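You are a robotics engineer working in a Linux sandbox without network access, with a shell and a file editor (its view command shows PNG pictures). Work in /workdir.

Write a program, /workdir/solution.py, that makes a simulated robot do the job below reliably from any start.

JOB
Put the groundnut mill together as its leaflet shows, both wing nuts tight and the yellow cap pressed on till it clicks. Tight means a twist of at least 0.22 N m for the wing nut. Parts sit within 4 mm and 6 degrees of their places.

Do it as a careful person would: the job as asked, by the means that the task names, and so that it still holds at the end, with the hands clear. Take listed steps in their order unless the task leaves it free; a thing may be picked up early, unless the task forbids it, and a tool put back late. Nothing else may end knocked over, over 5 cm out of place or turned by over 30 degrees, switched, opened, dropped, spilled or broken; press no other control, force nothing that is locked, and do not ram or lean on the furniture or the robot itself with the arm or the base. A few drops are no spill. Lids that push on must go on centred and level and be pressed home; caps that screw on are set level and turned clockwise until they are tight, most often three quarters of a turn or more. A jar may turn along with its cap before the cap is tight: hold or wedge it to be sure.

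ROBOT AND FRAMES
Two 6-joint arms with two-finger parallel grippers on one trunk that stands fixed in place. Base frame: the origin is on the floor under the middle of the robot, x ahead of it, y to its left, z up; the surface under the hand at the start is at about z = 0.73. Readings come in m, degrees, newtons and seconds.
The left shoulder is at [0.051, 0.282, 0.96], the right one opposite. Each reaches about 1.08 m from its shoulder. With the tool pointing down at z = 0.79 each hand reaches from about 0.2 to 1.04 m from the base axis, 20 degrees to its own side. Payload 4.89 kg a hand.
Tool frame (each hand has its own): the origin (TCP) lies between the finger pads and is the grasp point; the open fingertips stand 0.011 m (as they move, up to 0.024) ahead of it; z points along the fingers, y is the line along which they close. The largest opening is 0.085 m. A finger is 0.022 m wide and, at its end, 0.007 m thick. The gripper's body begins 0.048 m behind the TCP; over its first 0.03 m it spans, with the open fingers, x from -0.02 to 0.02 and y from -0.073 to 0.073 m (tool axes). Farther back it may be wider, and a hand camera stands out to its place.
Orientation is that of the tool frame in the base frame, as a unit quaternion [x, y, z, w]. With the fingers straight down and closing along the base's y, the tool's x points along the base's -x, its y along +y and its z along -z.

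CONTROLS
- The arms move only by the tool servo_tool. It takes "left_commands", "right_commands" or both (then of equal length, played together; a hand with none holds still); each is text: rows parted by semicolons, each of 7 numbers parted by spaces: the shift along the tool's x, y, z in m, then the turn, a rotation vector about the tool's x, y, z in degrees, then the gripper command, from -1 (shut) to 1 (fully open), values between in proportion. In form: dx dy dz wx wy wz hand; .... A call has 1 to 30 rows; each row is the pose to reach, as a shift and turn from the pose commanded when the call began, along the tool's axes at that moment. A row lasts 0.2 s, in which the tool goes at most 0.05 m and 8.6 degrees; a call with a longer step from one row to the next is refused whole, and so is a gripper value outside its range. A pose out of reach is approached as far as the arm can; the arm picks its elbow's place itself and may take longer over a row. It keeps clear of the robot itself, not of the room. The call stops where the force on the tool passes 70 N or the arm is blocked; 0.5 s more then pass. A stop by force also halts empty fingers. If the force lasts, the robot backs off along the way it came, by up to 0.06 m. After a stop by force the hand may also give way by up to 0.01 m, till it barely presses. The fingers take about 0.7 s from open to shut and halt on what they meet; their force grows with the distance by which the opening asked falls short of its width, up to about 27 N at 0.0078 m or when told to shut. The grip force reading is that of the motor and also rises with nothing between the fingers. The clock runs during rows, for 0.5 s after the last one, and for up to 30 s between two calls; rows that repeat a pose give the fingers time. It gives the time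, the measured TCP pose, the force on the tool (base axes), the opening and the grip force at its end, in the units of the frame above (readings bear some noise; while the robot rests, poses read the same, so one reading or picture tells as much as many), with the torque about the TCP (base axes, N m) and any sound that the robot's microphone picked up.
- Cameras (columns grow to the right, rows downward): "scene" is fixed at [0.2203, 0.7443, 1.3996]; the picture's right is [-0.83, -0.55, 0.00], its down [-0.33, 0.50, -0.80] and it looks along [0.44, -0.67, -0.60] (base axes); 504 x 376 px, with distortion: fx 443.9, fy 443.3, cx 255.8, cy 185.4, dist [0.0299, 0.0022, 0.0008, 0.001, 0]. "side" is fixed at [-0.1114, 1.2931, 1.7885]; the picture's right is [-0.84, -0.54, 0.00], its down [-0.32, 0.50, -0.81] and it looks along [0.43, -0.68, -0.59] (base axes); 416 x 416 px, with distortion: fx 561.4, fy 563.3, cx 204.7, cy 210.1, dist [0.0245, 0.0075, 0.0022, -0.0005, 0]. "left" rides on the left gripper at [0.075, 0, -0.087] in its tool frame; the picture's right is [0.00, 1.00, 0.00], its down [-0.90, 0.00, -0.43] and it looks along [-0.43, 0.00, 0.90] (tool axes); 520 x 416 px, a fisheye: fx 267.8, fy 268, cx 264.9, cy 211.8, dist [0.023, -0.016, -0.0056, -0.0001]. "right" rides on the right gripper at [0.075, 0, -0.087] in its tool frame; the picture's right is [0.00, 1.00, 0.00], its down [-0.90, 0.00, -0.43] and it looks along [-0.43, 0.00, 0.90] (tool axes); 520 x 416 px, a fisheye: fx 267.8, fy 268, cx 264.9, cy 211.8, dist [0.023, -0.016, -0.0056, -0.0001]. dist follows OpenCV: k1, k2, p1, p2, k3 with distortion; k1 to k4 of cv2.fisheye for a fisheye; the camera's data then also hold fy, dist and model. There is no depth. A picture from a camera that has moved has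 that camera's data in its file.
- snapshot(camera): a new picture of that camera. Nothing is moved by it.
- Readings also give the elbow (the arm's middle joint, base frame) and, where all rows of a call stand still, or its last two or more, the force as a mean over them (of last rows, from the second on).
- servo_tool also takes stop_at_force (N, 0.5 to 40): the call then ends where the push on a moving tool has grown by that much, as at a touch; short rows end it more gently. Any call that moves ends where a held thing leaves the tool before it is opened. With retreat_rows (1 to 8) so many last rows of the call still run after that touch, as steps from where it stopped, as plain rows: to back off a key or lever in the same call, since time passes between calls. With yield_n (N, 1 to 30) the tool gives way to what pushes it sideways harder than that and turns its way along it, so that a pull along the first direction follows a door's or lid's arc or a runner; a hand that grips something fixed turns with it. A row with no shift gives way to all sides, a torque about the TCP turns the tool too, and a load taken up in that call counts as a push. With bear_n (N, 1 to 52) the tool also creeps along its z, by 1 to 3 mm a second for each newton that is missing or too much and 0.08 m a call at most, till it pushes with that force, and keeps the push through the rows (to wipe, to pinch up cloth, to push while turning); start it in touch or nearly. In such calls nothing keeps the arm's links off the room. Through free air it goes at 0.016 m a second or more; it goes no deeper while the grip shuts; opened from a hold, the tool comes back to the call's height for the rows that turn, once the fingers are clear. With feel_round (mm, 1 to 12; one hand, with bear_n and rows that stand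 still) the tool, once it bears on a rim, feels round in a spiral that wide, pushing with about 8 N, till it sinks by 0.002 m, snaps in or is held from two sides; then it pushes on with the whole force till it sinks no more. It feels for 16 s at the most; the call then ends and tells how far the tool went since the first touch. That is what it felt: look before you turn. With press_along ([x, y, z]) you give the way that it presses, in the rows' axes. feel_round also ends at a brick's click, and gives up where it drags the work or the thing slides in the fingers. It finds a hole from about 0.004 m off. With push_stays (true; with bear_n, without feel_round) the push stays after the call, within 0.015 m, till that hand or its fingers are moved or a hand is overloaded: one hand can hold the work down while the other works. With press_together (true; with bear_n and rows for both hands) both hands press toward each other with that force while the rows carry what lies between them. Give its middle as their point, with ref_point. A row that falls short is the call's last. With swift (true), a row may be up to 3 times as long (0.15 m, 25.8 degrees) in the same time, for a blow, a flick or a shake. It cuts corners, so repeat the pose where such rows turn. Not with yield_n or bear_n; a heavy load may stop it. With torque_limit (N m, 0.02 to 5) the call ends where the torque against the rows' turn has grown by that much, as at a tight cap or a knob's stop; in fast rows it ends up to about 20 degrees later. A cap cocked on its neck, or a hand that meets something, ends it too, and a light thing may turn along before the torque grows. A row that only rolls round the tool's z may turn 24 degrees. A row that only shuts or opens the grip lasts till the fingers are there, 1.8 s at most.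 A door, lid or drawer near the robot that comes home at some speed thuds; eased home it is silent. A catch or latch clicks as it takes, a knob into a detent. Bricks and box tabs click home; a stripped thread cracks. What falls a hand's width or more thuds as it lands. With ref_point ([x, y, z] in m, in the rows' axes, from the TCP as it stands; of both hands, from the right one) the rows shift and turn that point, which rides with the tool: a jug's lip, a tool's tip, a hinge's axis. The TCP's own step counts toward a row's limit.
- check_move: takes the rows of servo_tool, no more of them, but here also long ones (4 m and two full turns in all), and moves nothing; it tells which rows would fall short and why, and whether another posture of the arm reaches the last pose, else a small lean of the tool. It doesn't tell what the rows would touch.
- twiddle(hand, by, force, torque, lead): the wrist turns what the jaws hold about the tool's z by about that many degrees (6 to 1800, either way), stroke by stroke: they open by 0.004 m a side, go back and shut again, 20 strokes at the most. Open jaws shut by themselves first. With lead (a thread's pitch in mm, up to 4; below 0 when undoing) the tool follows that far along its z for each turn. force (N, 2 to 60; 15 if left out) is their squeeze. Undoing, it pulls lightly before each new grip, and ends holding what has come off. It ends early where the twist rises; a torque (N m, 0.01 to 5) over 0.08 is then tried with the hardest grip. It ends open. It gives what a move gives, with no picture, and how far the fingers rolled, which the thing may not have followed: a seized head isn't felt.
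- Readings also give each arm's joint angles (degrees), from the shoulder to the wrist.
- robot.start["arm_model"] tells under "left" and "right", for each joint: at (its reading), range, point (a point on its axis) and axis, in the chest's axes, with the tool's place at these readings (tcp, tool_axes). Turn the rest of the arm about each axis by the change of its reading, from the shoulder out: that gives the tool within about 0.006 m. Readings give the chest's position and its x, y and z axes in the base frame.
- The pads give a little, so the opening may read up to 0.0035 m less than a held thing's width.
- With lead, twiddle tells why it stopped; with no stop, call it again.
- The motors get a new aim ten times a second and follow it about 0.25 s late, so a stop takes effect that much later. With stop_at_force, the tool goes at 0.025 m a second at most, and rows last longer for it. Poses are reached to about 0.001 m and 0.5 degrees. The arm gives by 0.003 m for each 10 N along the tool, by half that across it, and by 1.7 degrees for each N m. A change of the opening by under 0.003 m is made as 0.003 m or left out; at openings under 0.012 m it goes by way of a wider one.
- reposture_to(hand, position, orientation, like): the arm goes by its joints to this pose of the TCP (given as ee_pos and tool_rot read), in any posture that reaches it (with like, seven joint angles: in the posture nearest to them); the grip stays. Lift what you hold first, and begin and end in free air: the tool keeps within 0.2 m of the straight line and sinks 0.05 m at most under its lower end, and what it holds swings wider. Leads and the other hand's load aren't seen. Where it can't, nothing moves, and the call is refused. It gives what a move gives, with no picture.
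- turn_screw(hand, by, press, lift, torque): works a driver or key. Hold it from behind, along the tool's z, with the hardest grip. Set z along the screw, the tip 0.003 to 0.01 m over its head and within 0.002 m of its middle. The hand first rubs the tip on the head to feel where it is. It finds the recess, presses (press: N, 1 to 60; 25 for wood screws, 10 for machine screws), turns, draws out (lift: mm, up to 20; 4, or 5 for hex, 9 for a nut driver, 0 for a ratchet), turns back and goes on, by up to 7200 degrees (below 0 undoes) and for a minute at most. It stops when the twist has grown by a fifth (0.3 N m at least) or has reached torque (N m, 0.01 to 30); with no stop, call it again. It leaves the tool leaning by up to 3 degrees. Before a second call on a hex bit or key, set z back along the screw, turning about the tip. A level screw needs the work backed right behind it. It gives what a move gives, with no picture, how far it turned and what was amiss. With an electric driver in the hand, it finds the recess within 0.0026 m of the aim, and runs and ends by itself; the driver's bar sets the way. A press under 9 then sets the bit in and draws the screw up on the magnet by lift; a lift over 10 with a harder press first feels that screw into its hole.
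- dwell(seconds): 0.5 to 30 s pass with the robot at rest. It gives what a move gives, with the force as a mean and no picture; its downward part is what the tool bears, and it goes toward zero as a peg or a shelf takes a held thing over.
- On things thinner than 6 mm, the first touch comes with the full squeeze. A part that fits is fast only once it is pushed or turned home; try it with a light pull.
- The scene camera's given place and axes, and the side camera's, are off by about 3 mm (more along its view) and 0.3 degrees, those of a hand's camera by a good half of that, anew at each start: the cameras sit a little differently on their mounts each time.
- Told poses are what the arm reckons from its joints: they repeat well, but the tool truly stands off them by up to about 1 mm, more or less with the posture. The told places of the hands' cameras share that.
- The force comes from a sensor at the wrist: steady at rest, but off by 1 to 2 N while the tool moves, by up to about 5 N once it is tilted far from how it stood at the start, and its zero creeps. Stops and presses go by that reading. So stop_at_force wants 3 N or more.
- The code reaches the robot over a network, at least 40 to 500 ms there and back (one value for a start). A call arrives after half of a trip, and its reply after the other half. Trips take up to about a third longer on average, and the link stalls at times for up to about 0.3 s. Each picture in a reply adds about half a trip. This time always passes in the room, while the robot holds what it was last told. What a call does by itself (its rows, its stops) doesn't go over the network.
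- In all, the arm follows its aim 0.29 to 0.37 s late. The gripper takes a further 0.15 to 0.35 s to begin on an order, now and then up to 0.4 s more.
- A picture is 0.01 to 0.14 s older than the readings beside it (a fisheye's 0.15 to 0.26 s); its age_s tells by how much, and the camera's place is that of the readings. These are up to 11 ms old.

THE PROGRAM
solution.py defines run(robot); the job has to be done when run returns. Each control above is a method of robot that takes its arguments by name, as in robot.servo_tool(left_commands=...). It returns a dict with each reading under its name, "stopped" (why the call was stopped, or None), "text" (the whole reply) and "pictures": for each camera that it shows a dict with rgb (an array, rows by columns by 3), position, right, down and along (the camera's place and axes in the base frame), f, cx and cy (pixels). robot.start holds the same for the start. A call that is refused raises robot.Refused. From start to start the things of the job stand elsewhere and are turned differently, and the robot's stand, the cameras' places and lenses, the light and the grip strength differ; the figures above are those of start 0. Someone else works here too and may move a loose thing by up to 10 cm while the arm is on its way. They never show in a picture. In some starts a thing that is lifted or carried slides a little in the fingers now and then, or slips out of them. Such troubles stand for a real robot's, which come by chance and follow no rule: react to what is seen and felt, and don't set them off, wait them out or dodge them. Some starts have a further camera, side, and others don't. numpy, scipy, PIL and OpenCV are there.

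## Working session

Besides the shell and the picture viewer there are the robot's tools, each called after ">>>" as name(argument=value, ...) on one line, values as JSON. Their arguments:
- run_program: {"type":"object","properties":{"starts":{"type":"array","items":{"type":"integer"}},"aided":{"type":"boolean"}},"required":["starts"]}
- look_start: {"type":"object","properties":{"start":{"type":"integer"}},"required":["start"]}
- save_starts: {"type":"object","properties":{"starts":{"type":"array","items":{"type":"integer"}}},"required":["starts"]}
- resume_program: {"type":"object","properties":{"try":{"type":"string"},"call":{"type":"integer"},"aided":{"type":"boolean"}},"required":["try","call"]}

Start 0 reads:
time_s: 0.0
left_ee_pos: [0.6681, 0.2468, 1.0366]
left_tool_rot: [0.0, 1.0, 0.0, 0.0]
left_force: [0.0, 0.0, 0.0]
left_moment: [0.0, 0.0, 0.0]
left_grip_width: 0.0853
left_finger_force: 0.1
left_joint angles: [3.6, 18.5, 0.0, 83.9, 102.4, 90.0, 3.6]
left_elbow: [0.1942, 0.404, 1.3632]
right_ee_pos: [0.6965, -0.2788, 1.0191]
right_tool_rot: [0.0, 1.0, 0.0, 0.0]
right_force: [0.0, 0.0, 0.0]
right_moment: [0.0, 0.0, 0.0]
right_grip_width: 0.0853
right_finger_force: 0.0
right_joint angles: [0.7, 21.7, 0.0, 82.1, 103.9, 90.0, 0.7]
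right_elbow: [0.217, -0.4112, 1.3552]
chest position: [0.0001, -0.0001, 0.9601]
chest axes: [[1.0, 0.0, 0.0], [0.0, 1.0, 0.0], [0.0, 0.0, 1.0]]
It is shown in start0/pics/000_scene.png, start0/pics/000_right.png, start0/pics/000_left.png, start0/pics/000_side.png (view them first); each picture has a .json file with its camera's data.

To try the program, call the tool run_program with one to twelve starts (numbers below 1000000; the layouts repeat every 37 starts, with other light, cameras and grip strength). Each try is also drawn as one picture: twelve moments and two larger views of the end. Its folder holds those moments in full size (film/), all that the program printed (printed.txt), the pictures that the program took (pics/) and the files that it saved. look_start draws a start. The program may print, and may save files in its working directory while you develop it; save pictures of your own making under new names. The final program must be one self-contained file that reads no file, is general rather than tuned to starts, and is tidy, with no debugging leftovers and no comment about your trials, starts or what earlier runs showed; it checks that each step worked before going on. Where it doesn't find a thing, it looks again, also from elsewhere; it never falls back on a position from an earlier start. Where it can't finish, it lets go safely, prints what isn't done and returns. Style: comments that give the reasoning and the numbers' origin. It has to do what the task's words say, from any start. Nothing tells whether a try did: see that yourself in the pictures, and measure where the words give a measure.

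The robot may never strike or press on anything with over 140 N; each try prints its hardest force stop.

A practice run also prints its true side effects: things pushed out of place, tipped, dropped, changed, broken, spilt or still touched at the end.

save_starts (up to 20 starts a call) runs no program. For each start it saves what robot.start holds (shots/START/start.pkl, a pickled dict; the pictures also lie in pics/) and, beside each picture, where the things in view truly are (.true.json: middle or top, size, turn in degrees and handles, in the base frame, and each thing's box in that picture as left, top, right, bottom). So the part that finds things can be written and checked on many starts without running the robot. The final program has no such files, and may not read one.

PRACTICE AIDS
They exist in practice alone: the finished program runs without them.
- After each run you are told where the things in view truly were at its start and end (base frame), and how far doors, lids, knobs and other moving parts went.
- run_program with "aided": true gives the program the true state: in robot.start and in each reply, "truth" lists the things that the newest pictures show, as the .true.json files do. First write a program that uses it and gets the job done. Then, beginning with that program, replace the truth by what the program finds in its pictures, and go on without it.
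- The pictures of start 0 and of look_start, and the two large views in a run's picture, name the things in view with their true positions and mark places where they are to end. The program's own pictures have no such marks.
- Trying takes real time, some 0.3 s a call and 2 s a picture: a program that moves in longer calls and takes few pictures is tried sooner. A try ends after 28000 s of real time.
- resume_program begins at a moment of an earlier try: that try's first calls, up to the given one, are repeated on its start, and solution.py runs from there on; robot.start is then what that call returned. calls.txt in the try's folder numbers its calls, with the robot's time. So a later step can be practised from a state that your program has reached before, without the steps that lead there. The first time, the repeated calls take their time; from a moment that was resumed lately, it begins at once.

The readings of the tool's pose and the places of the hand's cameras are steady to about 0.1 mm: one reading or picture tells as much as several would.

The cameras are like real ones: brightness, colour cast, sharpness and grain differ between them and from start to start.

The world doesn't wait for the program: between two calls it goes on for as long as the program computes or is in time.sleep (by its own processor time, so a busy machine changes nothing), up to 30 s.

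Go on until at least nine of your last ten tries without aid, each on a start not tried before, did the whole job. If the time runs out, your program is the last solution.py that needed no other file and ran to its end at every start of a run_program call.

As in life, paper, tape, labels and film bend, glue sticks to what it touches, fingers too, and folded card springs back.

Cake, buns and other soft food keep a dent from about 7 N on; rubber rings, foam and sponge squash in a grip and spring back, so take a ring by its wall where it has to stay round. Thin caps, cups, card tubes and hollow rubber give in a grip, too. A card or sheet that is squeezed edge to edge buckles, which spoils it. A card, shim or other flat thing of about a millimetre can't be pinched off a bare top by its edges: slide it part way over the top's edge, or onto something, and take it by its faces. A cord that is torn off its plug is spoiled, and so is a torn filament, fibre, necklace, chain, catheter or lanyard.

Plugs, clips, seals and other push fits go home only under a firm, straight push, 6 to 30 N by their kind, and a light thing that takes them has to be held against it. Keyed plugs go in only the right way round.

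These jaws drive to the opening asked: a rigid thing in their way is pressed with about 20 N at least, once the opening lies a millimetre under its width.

```bash
cd /workdir; ls -laR . | head -50; nproc; free -g; python3 -c "import cv2, scipy, numpy; print(cv2.__version__, scipy.__version__, numpy.__version__)"; python3 --version
```

```text
.:
total 16
drwxr-xr-x  4 agent agent 4096 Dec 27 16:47 .
drwxr-xr-x 22 root  root  4096 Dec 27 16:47 ..
drwxr-xr-x  2 agent agent 4096 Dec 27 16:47 pics
drwxr-xr-x  3 agent agent 4096 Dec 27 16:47 start0

./pics:
total 8
drwxr-xr-x 2 agent agent 4096 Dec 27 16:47 .
drwxr-xr-x 4 agent agent 4096 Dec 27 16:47 ..

./start0:
total 12
drwxr-xr-x 3 agent agent 4096 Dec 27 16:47 .
drwxr-xr-x 4 agent agent 4096 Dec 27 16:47 ..
drwxr-xr-x 2 agent agent 4096 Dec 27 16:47 pics

./start0/pics:
total 1284
drwxr-xr-x 2 agent agent   4096 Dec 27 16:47 .
drwxr-xr-x 3 agent agent   4096 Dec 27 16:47 ..
-rw-r--r-- 1 agent agent    269 Jan  1  1970 000_left.json
-rw-r--r-- 1 agent agent 346340 Jan  1  1970 000_left.png
-rw-r--r-- 1 agent agent    272 Jan  1  1970 000_right.json
-rw-r--r-- 1 agent agent 306419 Jan  1  1970 000_right.png
-rw-r--r-- 1 agent agent    275 Jan  1  1970 000_scene.json
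-rw-r--r-- 1 agent agent 323035 Jan  1  1970 000_scene.png
-rw-r--r-- 1 agent agent    277 Jan  1  1970 000_side.json
-rw-r--r-- 1 agent agent 311039 Jan  1  1970 000_side.png
2
               total        used        free      shared  buff/cache   available
Mem:               3           0           3           0           0           3
Swap:              0           0           0
4.12.0 1.16.1 2.3.5
Python 3.13.15
```

View /workdir/start0/pics/000_scene.png

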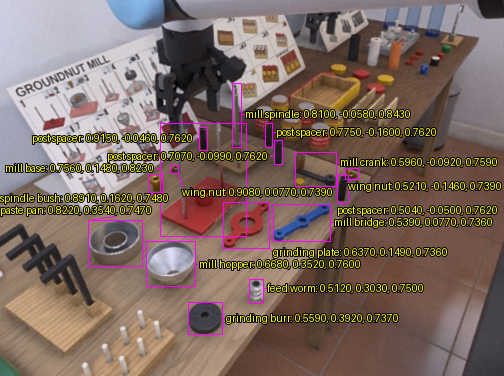

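View /workdir/start0/pics/000_right.png

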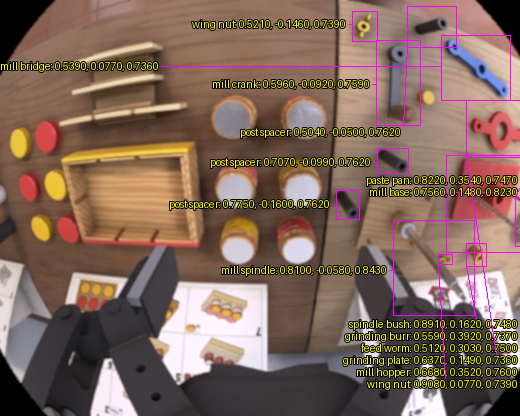

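View /workdir/start0/pics/000_left.png

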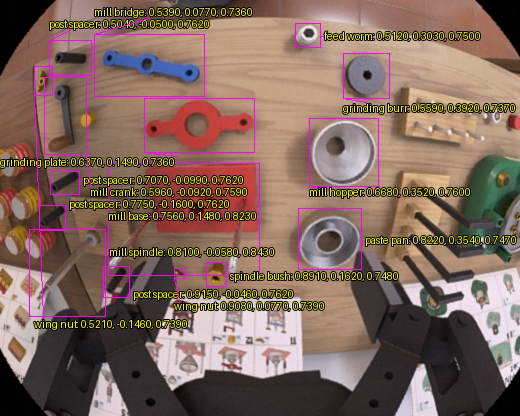

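View /workdir/start0/pics/000_side.png

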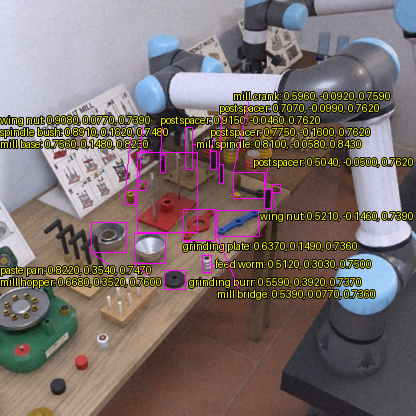

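>>> save_starts(starts=[0,1,2,3,4,5,6,7,8,9,10,11,12,13,14,15,16,17,18,19])

```text
shots/0: start.pkl, pics/000_scene.true.json, pics/000_right.true.json, pics/000_left.true.json, pics/000_side.true.json
shots/1: start.pkl, pics/000_scene.true.json, pics/000_right.true.json, pics/000_left.true.json, pics/000_side.true.json
shots/2: start.pkl, pics/000_scene.true.json, pics/000_right.true.json, pics/000_left.true.json, pics/000_side.true.json
shots/3: start.pkl, pics/000_scene.true.json, pics/000_right.true.json, pics/000_left.true.json, pics/000_side.true.json
shots/4: start.pkl, pics/000_scene.true.json, pics/000_right.true.json, pics/000_left.true.json, pics/000_side.true.json
shots/5: start.pkl, pics/000_scene.true.json, pics/000_right.true.json, pics/000_left.true.json, pics/000_side.true.json
shots/6: start.pkl, pics/000_scene.true.json, pics/000_right.true.json, pics/000_left.true.json, pics/000_side.true.json
shots/7: start.pkl, pics/000_scene.true.json, pics/000_right.true.json, pics/000_left.true.json, pics/000_side.true.json
shots/8: start.pkl, pics/000_scene.true.json, pics/000_right.true.json, pics/000_left.true.json, pics/000_side.true.json
shots/9: start.pkl, pics/000_scene.true.json, pics/000_right.true.json, pics/000_left.true.json, pics/000_side.true.json
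shots/10: start.pkl, pics/000_scene.true.json, pics/000_right.true.json, pics/000_left.true.json, pics/000_side.true.json
shots/11: start.pkl, pics/000_scene.true.json, pics/000_right.true.json, pics/000_left.true.json, pics/000_side.true.json
shots/12: start.pkl, pics/000_scene.true.json, pics/000_right.true.json, pics/000_left.true.json, pics/000_side.true.json
shots/13: start.pkl, pics/000_scene.true.json, pics/000_right.true.json, pics/000_left.true.json, pics/000_side.true.json
shots/14: start.pkl, pics/000_scene.true.json, pics/000_right.true.json, pics/000_left.true.json, pics/000_side.true.json
shots/15: start.pkl, pics/000_scene.true.json, pics/000_right.true.json, pics/000_left.true.json, pics/000_side.true.json
shots/16: start.pkl, pics/000_scene.true.json, pics/000_right.true.json, pics/000_left.true.json, pics/000_side.true.json
shots/17: start.pkl, pics/000_scene.true.json, pics/000_right.true.json, pics/000_left.true.json, pics/000_side.true.json
shots/18: start.pkl, pics/000_scene.true.json, pics/000_right.true.json, pics/000_left.true.json, pics/000_side.true.json
shots/19: start.pkl, pics/000_scene.true.json, pics/000_right.true.json, pics/000_left.true.json, pics/000_side.true.json
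```

```bash
cd /workdir; cat start0/pics/*.json; ls -R shots | head -40
```

```text
{"position": [0.5926, 0.2462, 1.1245], "right": [-0.0008, 1.0, 0.0003], "down": [0.903, 0.0006, 0.4296], "along": [0.4296, 0.0006, -0.903], "f": 267.8, "cx": 264.9, "cy": 211.8, "fy": 268.0, "dist": [0.023, -0.016, -0.0056, -0.0001], "model": "fisheye", "age_s": 0.177}{"position": [0.6216, -0.2781, 1.1067], "right": [-0.0011, 1.0, 0.0008], "down": [0.9027, 0.0007, 0.4303], "along": [0.4303, 0.0012, -0.9027], "f": 267.8, "cx": 264.9, "cy": 211.8, "fy": 268.0, "dist": [0.023, -0.016, -0.0056, -0.0001], "model": "fisheye", "age_s": 0.241}{"position": [0.2203, 0.7443, 1.3996], "right": [-0.8343, -0.5512, 0.0], "down": [-0.3325, 0.5033, -0.7976], "along": [0.4396, -0.6654, -0.6033], "f": 443.9, "cx": 255.8, "cy": 185.4, "fy": 443.3, "dist": [0.0299, 0.0022, 0.0008, 0.001, 0], "model": "radial", "age_s": 0.071}{"position": [-0.1114, 1.2931, 1.7885], "right": [-0.8447, -0.5353, 0.0], "down": [-0.3161, 0.4987, -0.8071], "along": [0.432, -0.6817, -0.5904], "f": 561.4, "cx": 204.7, "cy": 210.1, "fy": 563.3, "dist": [0.0245, 0.0075, 0.0022, -0.0005, 0], "model": "radial", "age_s": 0.107}shots:
0
1
10
11
12
13
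14
15
16
17
18
19
2
3
4
5
6
7
8
9

shots/0:
pics
start.pkl

shots/0/pics:
000_left.json
000_left.png
000_left.true.json
000_right.json
000_right.png
000_right.true.json
000_scene.json
000_scene.png
000_scene.true.json
000_side.json
000_side.png
000_side.true.json
```

```bash
cd /workdir; cat shots/0/pics/000_left.true.json; echo; cat shots/0/pics/000_scene.true.json; echo; python3 -c "
import pickle
d=pickle.load(open('shots/0/start.pkl','rb'))
for k,v in d.items():
    if k=='pictures':
        for c,p in v.items(): print(c,{a:(b if a!='rgb' else b.shape) for a,b in p.items()})
    else: print(k,':',v)
"
```

```text
{"time_s": 0.0, "things": [{"name": "mill base", "centre": [0.756, 0.148, 0.823], "size": [0.175, 0.115, 0.187], "yaw": -89.0, "tilt": 0, "foot_top_z": [0.73, 0.917], "box": [108, 163, 259, 275]}, {"name": "paste pan", "centre": [0.822, 0.354, 0.747], "size": [0.101, 0.101, 0.034], "yaw": -29.0, "tilt": 0, "foot_top_z": [0.73, 0.764], "box": [298, 208, 361, 269]}, {"name": "spindle bush", "centre": [0.891, 0.162, 0.748], "size": [0.033, 0.031, 0.036], "yaw": 90.0, "tilt": 0, "foot_top_z": [0.73, 0.766], "box": [206, 262, 226, 286]}, {"name": "mill spindle", "centre": [0.81, -0.058, 0.843], "size": [0.026, 0.026, 0.202], "yaw": -95.0, "tilt": 0, "foot_top_z": [0.742, 0.943], "box": [29, 229, 105, 316]}, {"name": "grinding burr", "centre": [0.559, 0.392, 0.737], "size": [0.057, 0.058, 0.015], "yaw": -104.0, "tilt": 0, "foot_top_z": [0.73, 0.745], "box": [343, 53, 389, 98]}, {"name": "feed worm", "centre": [0.512, 0.303, 0.75], "size": [0.025, 0.025, 0.04], "yaw": -180.0, "tilt": 0, "foot_top_z": [0.73, 0.77], "box": [295, 23, 320, 47]}, {"name": "post spacer", "centre": [0.504, -0.05, 0.762], "size": [0.018, 0.018, 0.064], "yaw": -5.0, "tilt": 0, "foot_top_z":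 [0.73, 0.794], "box": [49, 40, 91, 75]}, {"name": "post spacer", "centre": [0.775, -0.16, 0.762], "size": [0.018, 0.018, 0.064], "yaw": -173.0, "tilt": 0, "foot_top_z": [0.73, 0.794], "box": [39, 205, 65, 230]}, {"name": "post spacer", "centre": [0.915, -0.046, 0.762], "size": [0.018, 0.018, 0.064], "yaw": -109.0, "tilt": 0, "foot_top_z": [0.73, 0.794], "box": [103, 266, 129, 297]}, {"name": "post spacer", "centre": [0.707, -0.099, 0.762], "size": [0.018, 0.018, 0.064], "yaw": 104.0, "tilt": 0, "foot_top_z": [0.73, 0.794], "box": [50, 171, 79, 194]}, {"name": "grinding plate", "centre": [0.637, 0.149, 0.736], "size": [0.163, 0.071, 0.012], "yaw": -89.0, "tilt": 0, "foot_top_z": [0.73, 0.742], "box": [144, 98, 254, 152]}, {"name": "mill hopper", "centre": [0.668, 0.352, 0.76], "size": [0.089, 0.089, 0.06], "yaw": -89.0, "tilt": 0, "foot_top_z": [0.73, 0.79], "box": [309, 118, 378, 186]}, {"name": "mill bridge", "centre": [0.539, 0.077, 0.736], "size": [0.163, 0.032, 0.012], "yaw": 72.0, "tilt": 0, "foot_top_z": [0.73, 0.742], "box": [94, 34, 204, 96]}, {"name": "mill crank", "centre": [0.596, -0.092, 0.759], "size": [0.11, 0.026, 0.058], "yaw": 1.0, "tilt": 0, "foot_top_z": [0.73, 0.788], "box": [44, 77, 86, 154]}, {"name": "wing nut", "centre": [0.908, 0.077, 0.739], "size": [0.04, 0.017, 0.018], "yaw": -84.0, "tilt": 0, "foot_top_z": [0.73, 0.748], "box": [174, 268, 185, 278]}, {"name": "wing nut", "centre": [0.521, -0.146, 0.739], "size": [0.04, 0.017, 0.018], "yaw": 160.0, "tilt": 0, "foot_top_z": [0.73, 0.748], "box": [34, 66, 52, 95]}]}
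{"time_s": 0.0, "things": [{"name": "mill base", "centre": [0.756, 0.148, 0.823], "size": [0.175, 0.115, 0.187], "yaw": -89.0, "tilt": 0, "foot_top_z": [0.73, 0.917], "box": [160, 123, 246, 236]}, {"name": "paste pan", "centre": [0.822, 0.354, 0.747], "size": [0.101, 0.101, 0.034], "yaw": -29.0, "tilt": 0, "foot_top_z": [0.73, 0.764], "box": [88, 220, 142, 266]}, {"name": "spindle bush", "centre": [0.891, 0.162, 0.748], "size": [0.033, 0.031, 0.036], "yaw": 90.0, "tilt": 0, "foot_top_z": [0.73, 0.766], "box": [148, 174, 163, 192]}, {"name": "mill spindle", "centre": [0.81, -0.058, 0.843], "size": [0.026, 0.026, 0.202], "yaw": -95.0, "tilt": 0, "foot_top_z": [0.742, 0.943], "box": [232, 83, 241, 147]}, {"name": "grinding burr", "centre": [0.559, 0.392, 0.737], "size": [0.057, 0.058, 0.015], "yaw": -104.0, "tilt": 0, "foot_top_z": [0.73, 0.745], "box": [188, 302, 222, 334]}, {"name": "feed worm", "centre": [0.512, 0.303, 0.75], "size": [0.025, 0.025, 0.04], "yaw": -180.0, "tilt": 0, "foot_top_z": [0.73, 0.77], "box": [249, 279, 263, 303]}, {"name": "post spacer", "centre": [0.504, -0.05, 0.762], "size": [0.018, 0.018, 0.064], "yaw": -5.0, "tilt": 0, "foot_top_z": [0.73, 0.794], "box": [337, 175, 348, 202]}, {"name": "post spacer", "centre": [0.775, -0.16, 0.762], "size": [0.018, 0.018, 0.064], "yaw": -173.0, "tilt": 0, "foot_top_z": [0.73, 0.794], "box": [265, 123, 272, 147]}, {"name": "post spacer", "centre": [0.915, -0.046, 0.762], "size": [0.018, 0.018, 0.064], "yaw": -109.0, "tilt": 0, "foot_top_z": [0.73, 0.794], "box": [199, 127, 207, 150]}, {"name": "post spacer", "centre": [0.707, -0.099, 0.762], "size": [0.018, 0.018, 0.064], "yaw": 104.0, "tilt": 0, "foot_top_z": [0.73, 0.794], "box": [274, 140, 282, 164]}, {"name": "grinding plate", "centre": [0.637, 0.149, 0.736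], "size": [0.163, 0.071, 0.012], "yaw": -89.0, "tilt": 0, "foot_top_z": [0.73, 0.742], "box": [223, 202, 269, 248]}, {"name": "mill hopper", "centre": [0.668, 0.352, 0.76], "size": [0.089, 0.089, 0.06], "yaw": -89.0, "tilt": 0, "foot_top_z": [0.73, 0.79], "box": [146, 241, 195, 286]}, {"name": "mill bridge", "centre": [0.539, 0.077, 0.736], "size": [0.163, 0.032, 0.012], "yaw": 72.0, "tilt": 0, "foot_top_z": [0.73, 0.742], "box": [273, 204, 330, 241]}, {"name": "mill crank", "centre": [0.596, -0.092, 0.759], "size": [0.11, 0.026, 0.058], "yaw": 1.0, "tilt": 0, "foot_top_z": [0.73, 0.788], "box": [295, 152, 336, 186]}, {"name": "wing nut", "centre": [0.908, 0.077, 0.739], "size": [0.04, 0.017, 0.018], "yaw": -84.0, "tilt": 0, "foot_top_z": [0.73, 0.748], "box": [170, 165, 178, 173]}, {"name": "wing nut", "centre": [0.521, -0.146, 0.739], "size": [0.04, 0.017, 0.018], "yaw": 160.0, "tilt": 0, "foot_top_z": [0.73, 0.748], "box": [345, 168, 358, 179]}]}
stopped : None
text : time_s: 0.0
left_ee_pos: [0.6681, 0.2468, 1.0366]
left_tool_rot: [0.0, 1.0, 0.0, 0.0]
left_force: [0.0, 0.0, 0.0]
left_moment: [0.0, 0.0, 0.0]
left_grip_width: 0.0853
left_finger_force: 0.1
left_joint angles: [3.6, 18.5, 0.0, 83.9, 102.4, 90.0, 3.6]
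left_elbow: [0.1942, 0.404, 1.3632]
right_ee_pos: [0.6965, -0.2788, 1.0191]
right_tool_rot: [0.0, 1.0, 0.0, 0.0]
right_force: [0.0, 0.0, 0.0]
right_moment: [0.0, 0.0, 0.0]
right_grip_width: 0.0853
right_finger_force: 0.0
right_joint angles: [0.7, 21.7, 0.0, 82.1, 103.9, 90.0, 0.7]
right_elbow: [0.217, -0.4112, 1.3552]
chest position: [0.0001, -0.0001, 0.9601]
chest axes: [[1.0, 0.0, 0.0], [0.0, 1.0, 0.0], [0.0, 0.0, 1.0]]
time_s : 0.0
left_ee_pos : [0.6681, 0.2468, 1.0366]
left_tool_rot : [0.0, 1.0, 0.0, 0.0]
left_force : [0.0, 0.0, 0.0]
left_moment : [0.0, 0.0, 0.0]
left_grip_width : 0.0853
left_finger_force : 0.1
left_joint angles : [3.6, 18.5, 0.0, 83.9, 102.4, 90.0, 3.6]
left_elbow : [0.1942, 0.404, 1.3632]
right_ee_pos : [0.6965, -0.2788, 1.0191]
right_tool_rot : [0.0, 1.0, 0.0, 0.0]
right_force : [0.0, 0.0, 0.0]
right_moment : [0.0, 0.0, 0.0]
right_grip_width : 0.0853
right_finger_force : 0.0
right_joint angles : [0.7, 21.7, 0.0, 82.1, 103.9, 90.0, 0.7]
right_elbow : [0.217, -0.4112, 1.3552]
chest position : [0.0001, -0.0001, 0.9601]
chest axes : [[1.0, 0.0, 0.0], [0.0, 1.0, 0.0], [0.0, 0.0, 1.0]]
scene {'position': array([0.2203, 0.7443, 1.3996]), 'right': array([-0.8343, -0.5512,  0.    ]), 'down': array([-0.3325,  0.5033, -0.7976]), 'along': array([ 0.4396, -0.6654, -0.6033]), 'f': 443.9, 'cx': 255.8, 'cy': 185.4, 'fy': 443.3, 'dist': array([0.0299, 0.0022, 0.0008, 0.001 , 0.    ]), 'model': 'radial', 'age_s': 0.071, 'rgb': (376, 504, 3)}
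right {'position': array([ 0.6216, -0.2781,  1.1067]), 'right': array([-1.1e-03,  1.0e+00,  8.0e-04]), 'down': array([9.027e-01, 7.000e-04, 4.303e-01]), 'along': array([ 0.4303,  0.0012, -0.9027]), 'f': 267.8, 'cx': 264.9, 'cy': 211.8, 'fy': 268.0, 'dist': array([ 0.023 , -0.016 , -0.0056, -0.0001]), 'model': 'fisheye', 'age_s': 0.241, 'rgb': (416, 520, 3)}
left {'position': array([0.5926, 0.2462, 1.1245]), 'right': array([-8.e-04,  1.e+00,  3.e-04]), 'down': array([9.030e-01, 6.000e-04, 4.296e-01]), 'along': array([ 4.296e-01,  6.000e-04, -9.030e-01]), 'f': 267.8, 'cx': 264.9, 'cy': 211.8, 'fy': 268.0, 'dist': array([ 0.023 , -0.016 , -0.0056, -0.0001]), 'model': 'fisheye', 'age_s': 0.177, 'rgb': (416, 520, 3)}
side {'position': array([-0.1114,  1.2931,  1.7885]), 'right': array([-0.8447, -0.5353,  0.    ]), 'down': array([-0.3161,  0.4987, -0.8071]), 'along': array([ 0.432 , -0.6817, -0.5904]), 'f': 561.4, 'cx': 204.7, 'cy': 210.1, 'fy': 563.3, 'dist': array([ 0.0245,  0.0075,  0.0022, -0.0005,  0.    ]), 'model': 'radial', 'age_s': 0.107, 'rgb': (416, 416, 3)}
arm_model : {'left': {'at': [3.65, 18.52, 0.0, 83.88, 102.39, 89.97, 3.65], 'range': [[-170.0, 170.0], [-95.0, 112.0], [0.0, 0.0], [2.0, 164.0], [-66.0, 273.0], [-170.0, 170.0], [-175.0, 175.0]], 'point': [[0.06, 0.42, 0.0], [0.0512, 0.2823, 0.0], [0.0512, 0.2823, 0.0], [0.1943, 0.4044, 0.403], [0.5764, 0.3801, 0.3188], [0.5683, 0.2533, 0.3188], [0.6681, 0.2469, 0.2187]], 'axis': [[0.0, 0.0, -1.0], [0.0636, 0.998, 0.0], [0.0, 0.0, 0.0], [0.0636, 0.998, 0.0], [-0.0636, -0.998, 0.0], [0.998, -0.0636, -0.0002], [0.0003, 0.0005, 1.0]], 'slides': [False, False, False, False, False, False, False], 'tcp': [0.668, 0.2468, 0.0767], 'tool_axes': [[-1.0, 0.0, 0.0003], [0.0, 1.0, -0.0005], [-0.0003, -0.0005, -1.0]]}, 'right':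 {'at': [0.66, 21.72, 0.0, 82.13, 103.88, 90.01, 0.66], 'range': [[-170.0, 170.0], [-95.0, 112.0], [0.0, 0.0], [2.0, 164.0], [-66.0, 273.0], [-170.0, 170.0], [-175.0, 175.0]], 'point': [[0.06, -0.42, 0.0], [0.0584, -0.282, 0.0], [0.0584, -0.282, 0.0], [0.2172, -0.4112, 0.3948], [0.5978, -0.4068, 0.301], [0.5963, -0.2798, 0.301], [0.6963, -0.2786, 0.201]], 'axis': [[0.0, 0.0, 1.0], [-0.0116, 0.9999, 0.0], [0.0, 0.0, 0.0], [-0.0116, 0.9999, 0.0], [0.0116, -0.9999, 0.0], [-0.9999, -0.0116, -0.0005], [0.0005, -0.0001, -1.0]], 'slides': [False, False, False, False, False, False, False], 'tcp': [0.6964, -0.2787, 0.059], 'tool_axes': [[-1.0, 0.0, -0.0005], [0.0, 1.0, -0.0001], [0.0005, -0.0001, -1.0]]}}
```

```bash
cd /workdir; mkdir -p v; python3 -c "
import cv2
for c in ['scene','left','right','side']:
    im=cv2.imread(f'shots/0/pics/000_{c}.png')
    cv2.imwrite(f'v/{c}.png',cv2.resize(im,None,fx=3,fy=3,interpolation=cv2.INTER_CUBIC))
"
```

```text
(no output)
```

View /workdir/v/scene.png

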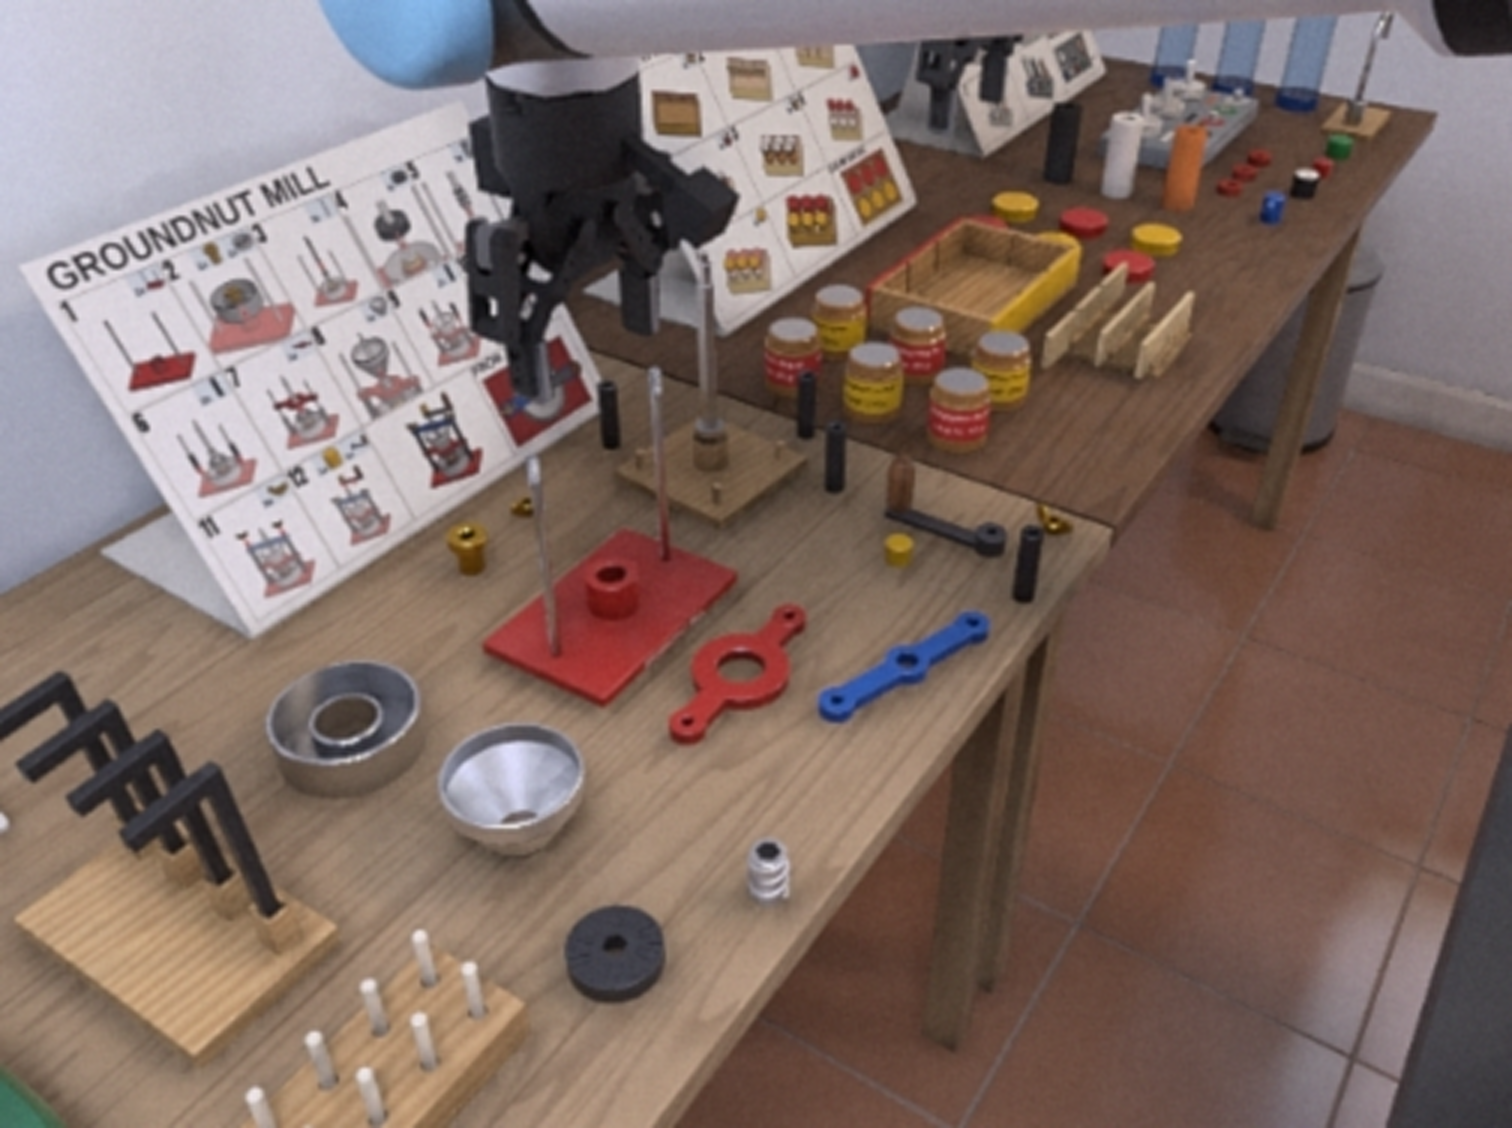

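View /workdir/v/left.png

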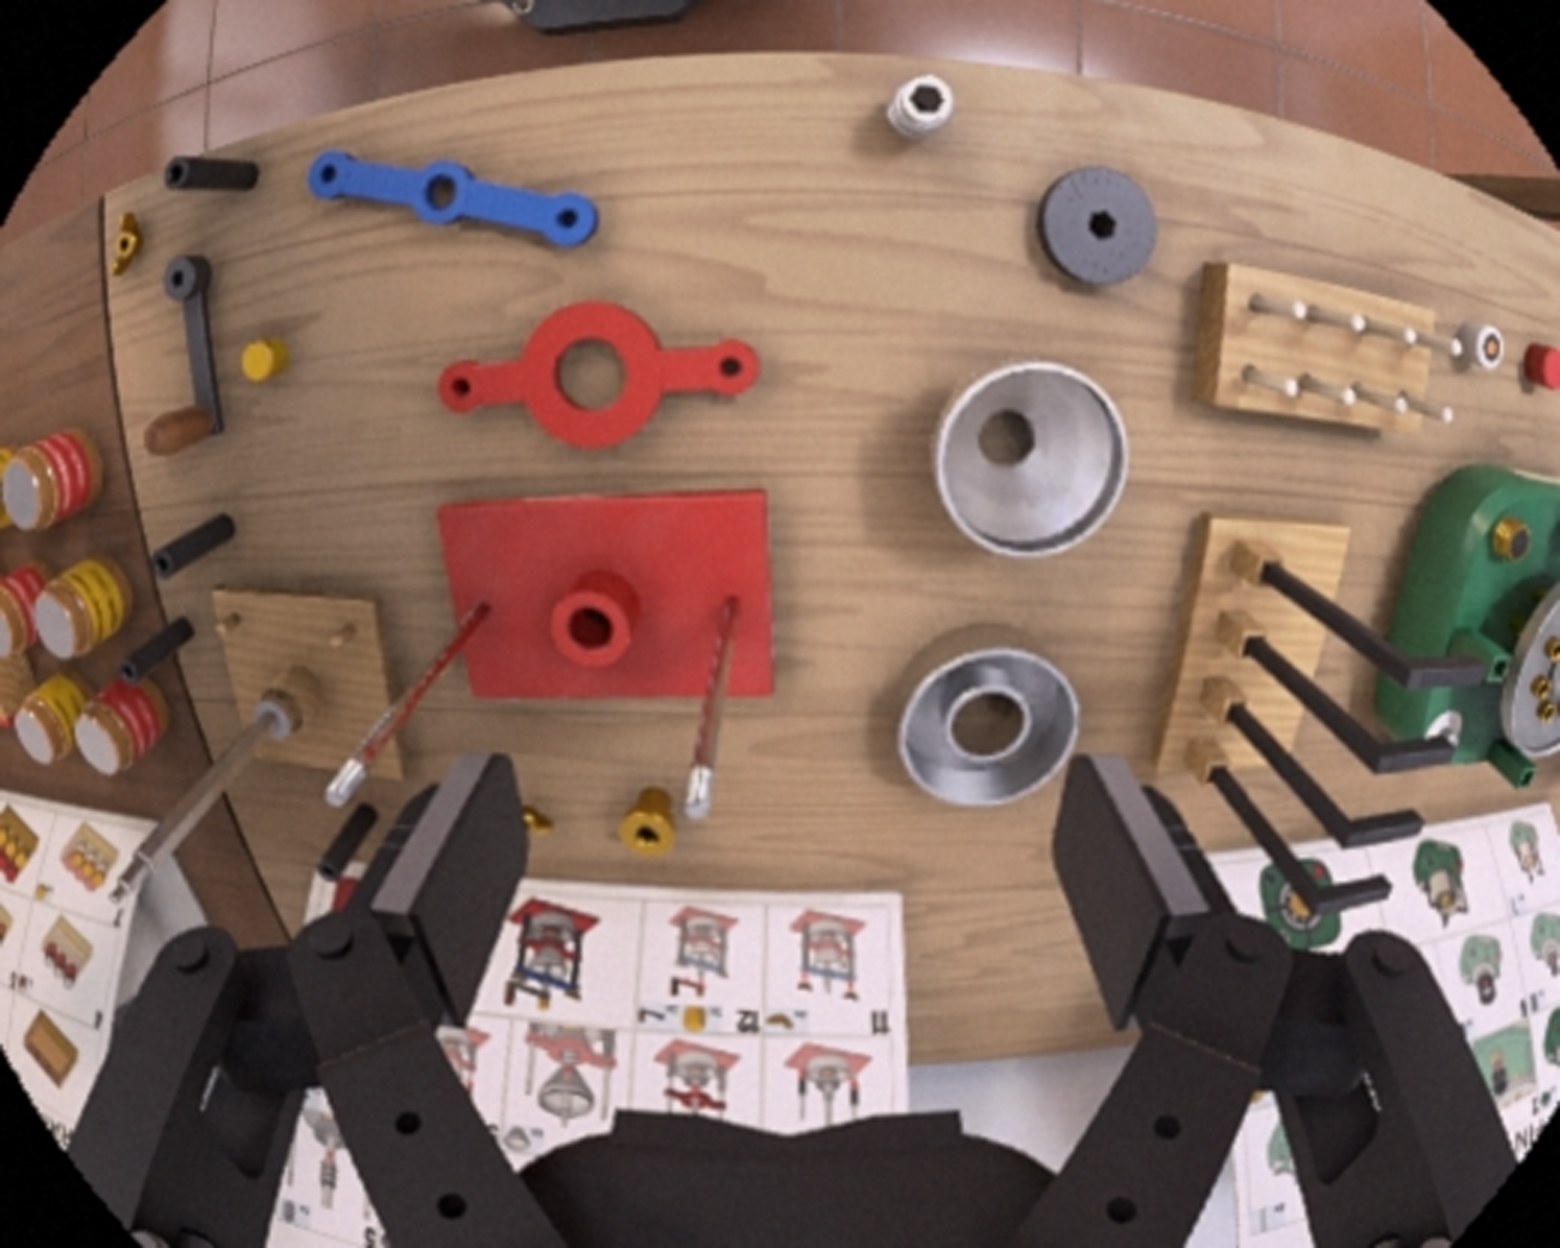

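>>> save_starts(starts=[20,21,22,23,24,25,26,27,28,29,30,31,32,33,34,35,36])

```text
shots/20: start.pkl, pics/000_scene.true.json, pics/000_right.true.json, pics/000_left.true.json, pics/000_side.true.json
shots/21: start.pkl, pics/000_scene.true.json, pics/000_right.true.json, pics/000_left.true.json, pics/000_side.true.json
shots/22: start.pkl, pics/000_scene.true.json, pics/000_right.true.json, pics/000_left.true.json, pics/000_side.true.json
shots/23: start.pkl, pics/000_scene.true.json, pics/000_right.true.json, pics/000_left.true.json, pics/000_side.true.json
shots/24: start.pkl, pics/000_scene.true.json, pics/000_right.true.json, pics/000_left.true.json, pics/000_side.true.json
shots/25: start.pkl, pics/000_scene.true.json, pics/000_right.true.json, pics/000_left.true.json, pics/000_side.true.json
shots/26: start.pkl, pics/000_scene.true.json, pics/000_right.true.json, pics/000_left.true.json, pics/000_side.true.json
shots/27: start.pkl, pics/000_scene.true.json, pics/000_right.true.json, pics/000_left.true.json, pics/000_side.true.json
shots/28: start.pkl, pics/000_scene.true.json, pics/000_right.true.json, pics/000_left.true.json, pics/000_side.true.json
shots/29: start.pkl, pics/000_scene.true.json, pics/000_right.true.json, pics/000_left.true.json, pics/000_side.true.json
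shots/30: start.pkl, pics/000_scene.true.json, pics/000_right.true.json, pics/000_left.true.json, pics/000_side.true.json
shots/31: start.pkl, pics/000_scene.true.json, pics/000_right.true.json, pics/000_left.true.json, pics/000_side.true.json
shots/32: start.pkl, pics/000_scene.true.json, pics/000_right.true.json, pics/000_left.true.json, pics/000_side.true.json
shots/33: start.pkl, pics/000_scene.true.json, pics/000_right.true.json, pics/000_left.true.json, pics/000_side.true.json
shots/34: start.pkl, pics/000_scene.true.json, pics/000_right.true.json, pics/000_left.true.json, pics/000_side.true.json
shots/35: start.pkl, pics/000_scene.true.json, pics/000_right.true.json, pics/000_left.true.json, pics/000_side.true.json
shots/36: start.pkl, pics/000_scene.true.json, pics/000_right.true.json, pics/000_left.true.json, pics/000_side.true.json
```

```bash
cd /workdir; cat > tools_truth.py <<'E'
import json,glob,pickle
def truth(s):
    out={}
    for f in sorted(glob.glob(f'/workdir/shots/{s}/pics/*.true.json')):
        for t in json.load(open(f))['things']:
            out[(t['name'],tuple(t['centre']))]=t
    return sorted(out.values(),key=lambda t:t['name'])
E
python3 -c "
from tools_truth import *
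import numpy as np
for s in range(37):
    T=truth(s)
    d=pickle.load(open(f'shots/{s}/start.pkl','rb'))
    print(s,len(T),list(d['pictures']),d['left_ee_pos'],d['right_ee_pos'],d['chest position'],d['pictures']['scene']['position'], d['pictures']['left']['rgb'].shape, d['pictures']['left']['f'])
import collections
S=collections.defaultdict(list)
for s in range(37):
    for t in truth(s): S[t['name']].append(t['centre']+t['size']+t['foot_top_z']+[t['yaw'],t['tilt']])
np.set_printoptions(precision=3,suppress=True,linewidth=200)
for k,v in S.items():
    v=np.array(v);print(k,len(v));print('  ',v.min(0));print('  ',v.max(0))
"
```

```text
0 16 ['scene', 'right', 'left', 'side'] [0.6681, 0.2468, 1.0366] [0.6965, -0.2788, 1.0191] [0.0001, -0.0001, 0.9601] [0.2203 0.7443 1.3996] (416, 520, 3) 267.8
1 16 ['scene', 'right', 'left', 'side'] [0.6653, 0.4374, 1.0218] [0.5543, -0.0796, 1.0646] [0.0001, 0.0003, 0.9599] [ 0.7663 -0.4869  1.4324] (416, 520, 3) 267.8
2 16 ['scene', 'right', 'left', 'side'] [0.5142, 0.2963, 1.0933] [0.6478, -0.2196, 1.0579] [0.0001, 0.0, 0.96] [0.9777 0.4946 1.6522] (416, 520, 3) 267.8
3 16 ['scene', 'right', 'left', 'side'] [0.627, 0.392, 1.0595] [0.5416, -0.1443, 1.0633] [-0.0001, -0.0001, 0.9599] [0.5517 0.849  1.5174] (416, 520, 3) 267.8
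4 16 ['scene', 'right', 'left', 'side'] [0.619, 0.3398, 1.0873] [0.6595, -0.1599, 1.013] [-0.0001, -0.0001, 0.9604] [ 0.3151 -0.195   1.626 ] (416, 520, 3) 267.8
5 16 ['scene', 'right', 'left', 'side'] [0.6305, 0.3351, 1.0893] [0.5799, -0.21, 1.0269] [-0.0001, -0.0001, 0.96] [ 0.8719 -0.4769  1.575 ] (416, 520, 3) 267.8
6 16 ['scene', 'right', 'left', 'side'] [0.6641, 0.3048, 1.0733] [0.6639, -0.3602, 1.0746] [-0.0, 0.0001, 0.96] [0.1475 0.9146 1.5984] (416, 520, 3) 267.8
7 16 ['scene', 'right', 'left', 'side'] [0.5075, 0.2368, 1.0895] [0.5641, -0.2546, 1.0721] [-0.0002, 0.0001, 0.96] [ 0.659  -0.4436  1.626 ] (416, 520, 3) 267.8
8 16 ['scene', 'right', 'left', 'side'] [0.5065, 0.3215, 1.0926] [0.6627, -0.2427, 1.0137] [0.0001, 0.0, 0.96] [0.4957 0.7867 1.5247] (416, 520, 3) 267.8
9 16 ['scene', 'right', 'left', 'side'] [0.5999, 0.188, 1.0122] [0.5206, -0.2075, 1.0703] [-0.0, -0.0, 0.9599] [0.9139 0.5615 1.6144] (416, 520, 3) 267.8
10 16 ['scene', 'right', 'left', 'side'] [0.6465, 0.2335, 0.9956] [0.5978, -0.3381, 1.0496] [-0.0, 0.0001, 0.9601] [ 0.9471 -0.5205  1.5494] (416, 520, 3) 267.8
11 16 ['scene', 'right', 'left', 'side'] [0.5316, 0.1786, 1.0958] [0.6486, -0.3017, 1.0088] [0.0001, -0.0001, 0.9599] [ 0.3222 -0.4102  1.6542] (416, 520, 3) 267.8
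12 16 ['scene', 'right', 'left', 'side'] [0.6291, 0.3532, 1.0513] [0.541, -0.147, 1.0381] [0.0, -0.0, 0.9599] [1.0015 0.4678 1.6508] (416, 520, 3) 267.8
13 16 ['scene', 'right', 'left', 'side'] [0.7054, 0.3402, 1.0078] [0.6819, -0.2425, 1.0153] [-0.0, -0.0001, 0.96] [ 0.9433 -0.5247  1.4418] (416, 520, 3) 267.8
14 16 ['scene', 'right', 'left', 'side'] [0.6241, 0.2414, 1.0054] [0.647, -0.3156, 0.9939] [-0.0001, 0.0, 0.96] [ 0.3276 -0.387   1.6196] (416, 520, 3) 267.8
15 16 ['scene', 'right', 'left', 'side'] [0.6256, 0.2281, 1.0936] [0.5252, -0.1955, 1.0414] [0.0, -0.0, 0.9599] [0.1399 0.663  1.4211] (416, 520, 3) 267.8
16 16 ['scene', 'right', 'left', 'side'] [0.5261, 0.1938, 1.0945] [0.649, -0.3193, 1.0699] [-0.0001, 0.0, 0.9601] [0.3807 0.7147 1.4495] (416, 520, 3) 267.8
17 16 ['scene', 'right', 'left', 'side'] [0.5671, 0.3524, 1.0396] [0.6541, -0.1946, 1.0531] [0.0001, 0.0001, 0.9599] [ 0.0242 -0.3686  1.952 ] (416, 520, 3) 267.8
18 16 ['scene', 'right', 'left', 'side'] [0.5365, 0.3298, 1.0201] [0.6272, -0.2073, 1.0592] [-0.0001, -0.0002, 0.9601] [0.2729 1.0805 1.7241] (416, 520, 3) 267.8
19 16 ['scene', 'right', 'left', 'side'] [0.5633, 0.2285, 1.0333] [0.5172, -0.2144, 1.0691] [0.0002, -0.0001, 0.96] [0.5095 0.8133 1.3918] (416, 520, 3) 267.8
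20 16 ['scene', 'right', 'left', 'side'] [0.6617, 0.2819, 1.0442] [0.5241, -0.1992, 1.0076] [-0.0002, -0.0001, 0.96] [ 0.6536 -0.5468  1.5091] (416, 520, 3) 267.8
21 16 ['scene', 'right', 'left', 'side'] [0.5206, 0.2886, 1.0156] [0.6055, -0.242, 1.0294] [-0.0003, 0.0001, 0.96] [0.4042 0.8048 1.4017] (416, 520, 3) 267.8
22 16 ['scene', 'right', 'left', 'side'] [0.5157, 0.2202, 1.0499] [0.5831, -0.3291, 1.0493] [0.0, -0.0001, 0.96] [0.8994 0.5491 1.625 ] (416, 520, 3) 267.8
23 16 ['scene', 'right', 'left', 'side'] [0.5975, 0.3271, 1.0554] [0.5473, -0.1189, 1.0053] [0.0001, -0.0003, 0.96] [0.5542 0.9107 1.4778] (416, 520, 3) 267.8
24 16 ['scene', 'right', 'left', 'side'] [0.6235, 0.312, 1.0791] [0.5615, -0.281, 1.0533] [-0.0, -0.0, 0.96] [0.193  0.6944 1.3443] (416, 520, 3) 267.8
25 16 ['scene', 'right', 'left', 'side'] [0.5029, 0.248, 1.0806] [0.5202, -0.2091, 1.0335] [-0.0, 0.0, 0.96] [0.4775 0.743  1.4733] (416, 520, 3) 267.8
26 16 ['scene', 'right', 'left', 'side'] [0.6404, 0.2373, 1.0312] [0.62, -0.1952, 1.0917] [-0.0001, -0.0, 0.9601] [0.5712 0.849  1.4703] (416, 520, 3) 267.8
27 16 ['scene', 'right', 'left', 'side'] [0.6503, 0.3058, 1.0931] [0.5453, -0.1301, 1.0134] [-0.0, -0.0001, 0.96] [0.0902 1.0668 1.5618] (416, 520, 3) 267.8
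28 16 ['scene', 'right', 'left', 'side'] [0.5237, 0.2009, 1.0794] [0.5662, -0.1791, 0.9992] [0.0001, 0.0, 0.9601] [ 0.1962 -0.2539  1.5977] (416, 520, 3) 267.8
29 16 ['scene', 'right', 'left', 'side'] [0.5456, 0.1296, 1.0671] [0.5563, -0.266, 1.005] [0.0, -0.0001, 0.96] [0.2529 0.9155 1.7097] (416, 520, 3) 267.8
30 16 ['scene', 'right', 'left', 'side'] [0.464, 0.3932, 1.0973] [0.5474, -0.1208, 1.0056] [0.0001, -0.0001, 0.96] [0.3741 0.9493 1.4214] (416, 520, 3) 267.8
31 16 ['scene', 'right', 'left', 'side'] [0.6495, 0.3541, 1.0945] [0.5487, -0.1133, 1.082] [-0.0001, -0.0001, 0.96] [0.4784 0.8118 1.5354] (416, 520, 3) 267.8
32 16 ['scene', 'right', 'left', 'side'] [0.6248, 0.2326, 1.0197] [0.6635, -0.4092, 1.0424] [0.0, -0.0001, 0.96] [ 0.1789 -0.4178  1.652 ] (416, 520, 3) 267.8
33 16 ['scene', 'right', 'left', 'side'] [0.6522, 0.3441, 1.0858] [0.6756, -0.3127, 0.9976] [0.0, -0.0, 0.96] [0.8378 0.8075 1.4402] (416, 520, 3) 267.8
34 16 ['scene', 'right', 'left', 'side'] [0.5995, 0.2962, 1.0671] [0.5453, -0.1282, 1.0781] [-0.0004, 0.0001, 0.9601] [0.4498 0.9093 1.4332] (416, 520, 3) 267.8
35 16 ['scene', 'right', 'left', 'side'] [0.6026, 0.3698, 1.0616] [0.5954, -0.1965, 1.0801] [0.0001, 0.0001, 0.96] [0.8263 0.6852 1.6094] (416, 520, 3) 267.8
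36 16 ['scene', 'right', 'left', 'side'] [0.6293, 0.255, 1.0372] [0.6748, -0.378, 1.0394] [-0.0, 0.0001, 0.9599] [ 1.0004 -0.4643  1.6732] (416, 520, 3) 267.8
feed worm 37
   [   0.453   -0.047    0.75     0.025    0.025    0.04     0.73     0.77  -180.       0.   ]
   [  0.953   0.534   0.75    0.025   0.025   0.04    0.73    0.77  178.      0.   ]
grinding burr 37
   [   0.455    0.197    0.737    0.057    0.058    0.015    0.73     0.745 -173.       0.   ]
   [  0.89    0.49    0.737   0.057   0.058   0.015   0.73    0.745 161.      0.   ]
grinding plate 37
   [   0.539   -0.023    0.736    0.163    0.071    0.012    0.73     0.742 -105.       0.   ]
   [ 0.749  0.245  0.736  0.163  0.071  0.012  0.73   0.742 98.     0.   ]
mill base 37
   [   0.699    0.003    0.823    0.175    0.115    0.187    0.73     0.917 -153.       0.   ]
   [  0.878   0.258   0.823   0.175   0.115   0.187   0.73    0.917 123.      0.   ]
mill bridge 37
   [   0.463   -0.077    0.736    0.163    0.032    0.012    0.73     0.742 -103.       0.   ]
   [ 0.647  0.242  0.736  0.163  0.032  0.012  0.73   0.742 94.     0.   ]
mill crank 37
   [   0.499   -0.198    0.759    0.11     0.026    0.058    0.73     0.788 -179.       0.   ]
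   [  0.907   0.112   0.759   0.11    0.026   0.058   0.73    0.788 174.      0.   ]
mill hopper 37
   [   0.614    0.216    0.76     0.089    0.089    0.06     0.73     0.79  -180.       0.   ]
   [  0.775   0.476   0.76    0.089   0.089   0.06    0.73    0.79  172.      0.   ]
mill spindle 37
   [   0.718   -0.184    0.843    0.026    0.026    0.202    0.742    0.943 -102.       0.   ]
   [  0.914   0.043   0.843   0.026   0.026   0.202   0.742   0.943 -65.      0.   ]
paste pan 37
   [   0.776    0.213    0.747    0.101    0.101    0.034    0.73     0.764 -150.       0.   ]
   [  1.004   0.472   0.747   0.101   0.101   0.034   0.73    0.764 176.      0.   ]
post spacer 148
   [   0.475   -0.254    0.739    0.018    0.018    0.064    0.726    0.748 -173.       0.   ]
   [  1.007   0.363   0.774   0.018   0.018   0.064   0.742   0.807 176.     90.   ]
spindle bush 37
   [   0.477   -0.006    0.748    0.033    0.031    0.036    0.73     0.766 -151.       0.   ]
   [  0.962   0.487   0.748   0.033   0.031   0.036   0.73    0.766 180.      0.   ]
wing nut 74
   [   0.446   -0.204    0.739    0.04     0.017    0.018    0.73     0.748 -180.       0.   ]
   [  1.02    0.333   0.739   0.04    0.017   0.018   0.73    0.748 179.      0.   ]
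```

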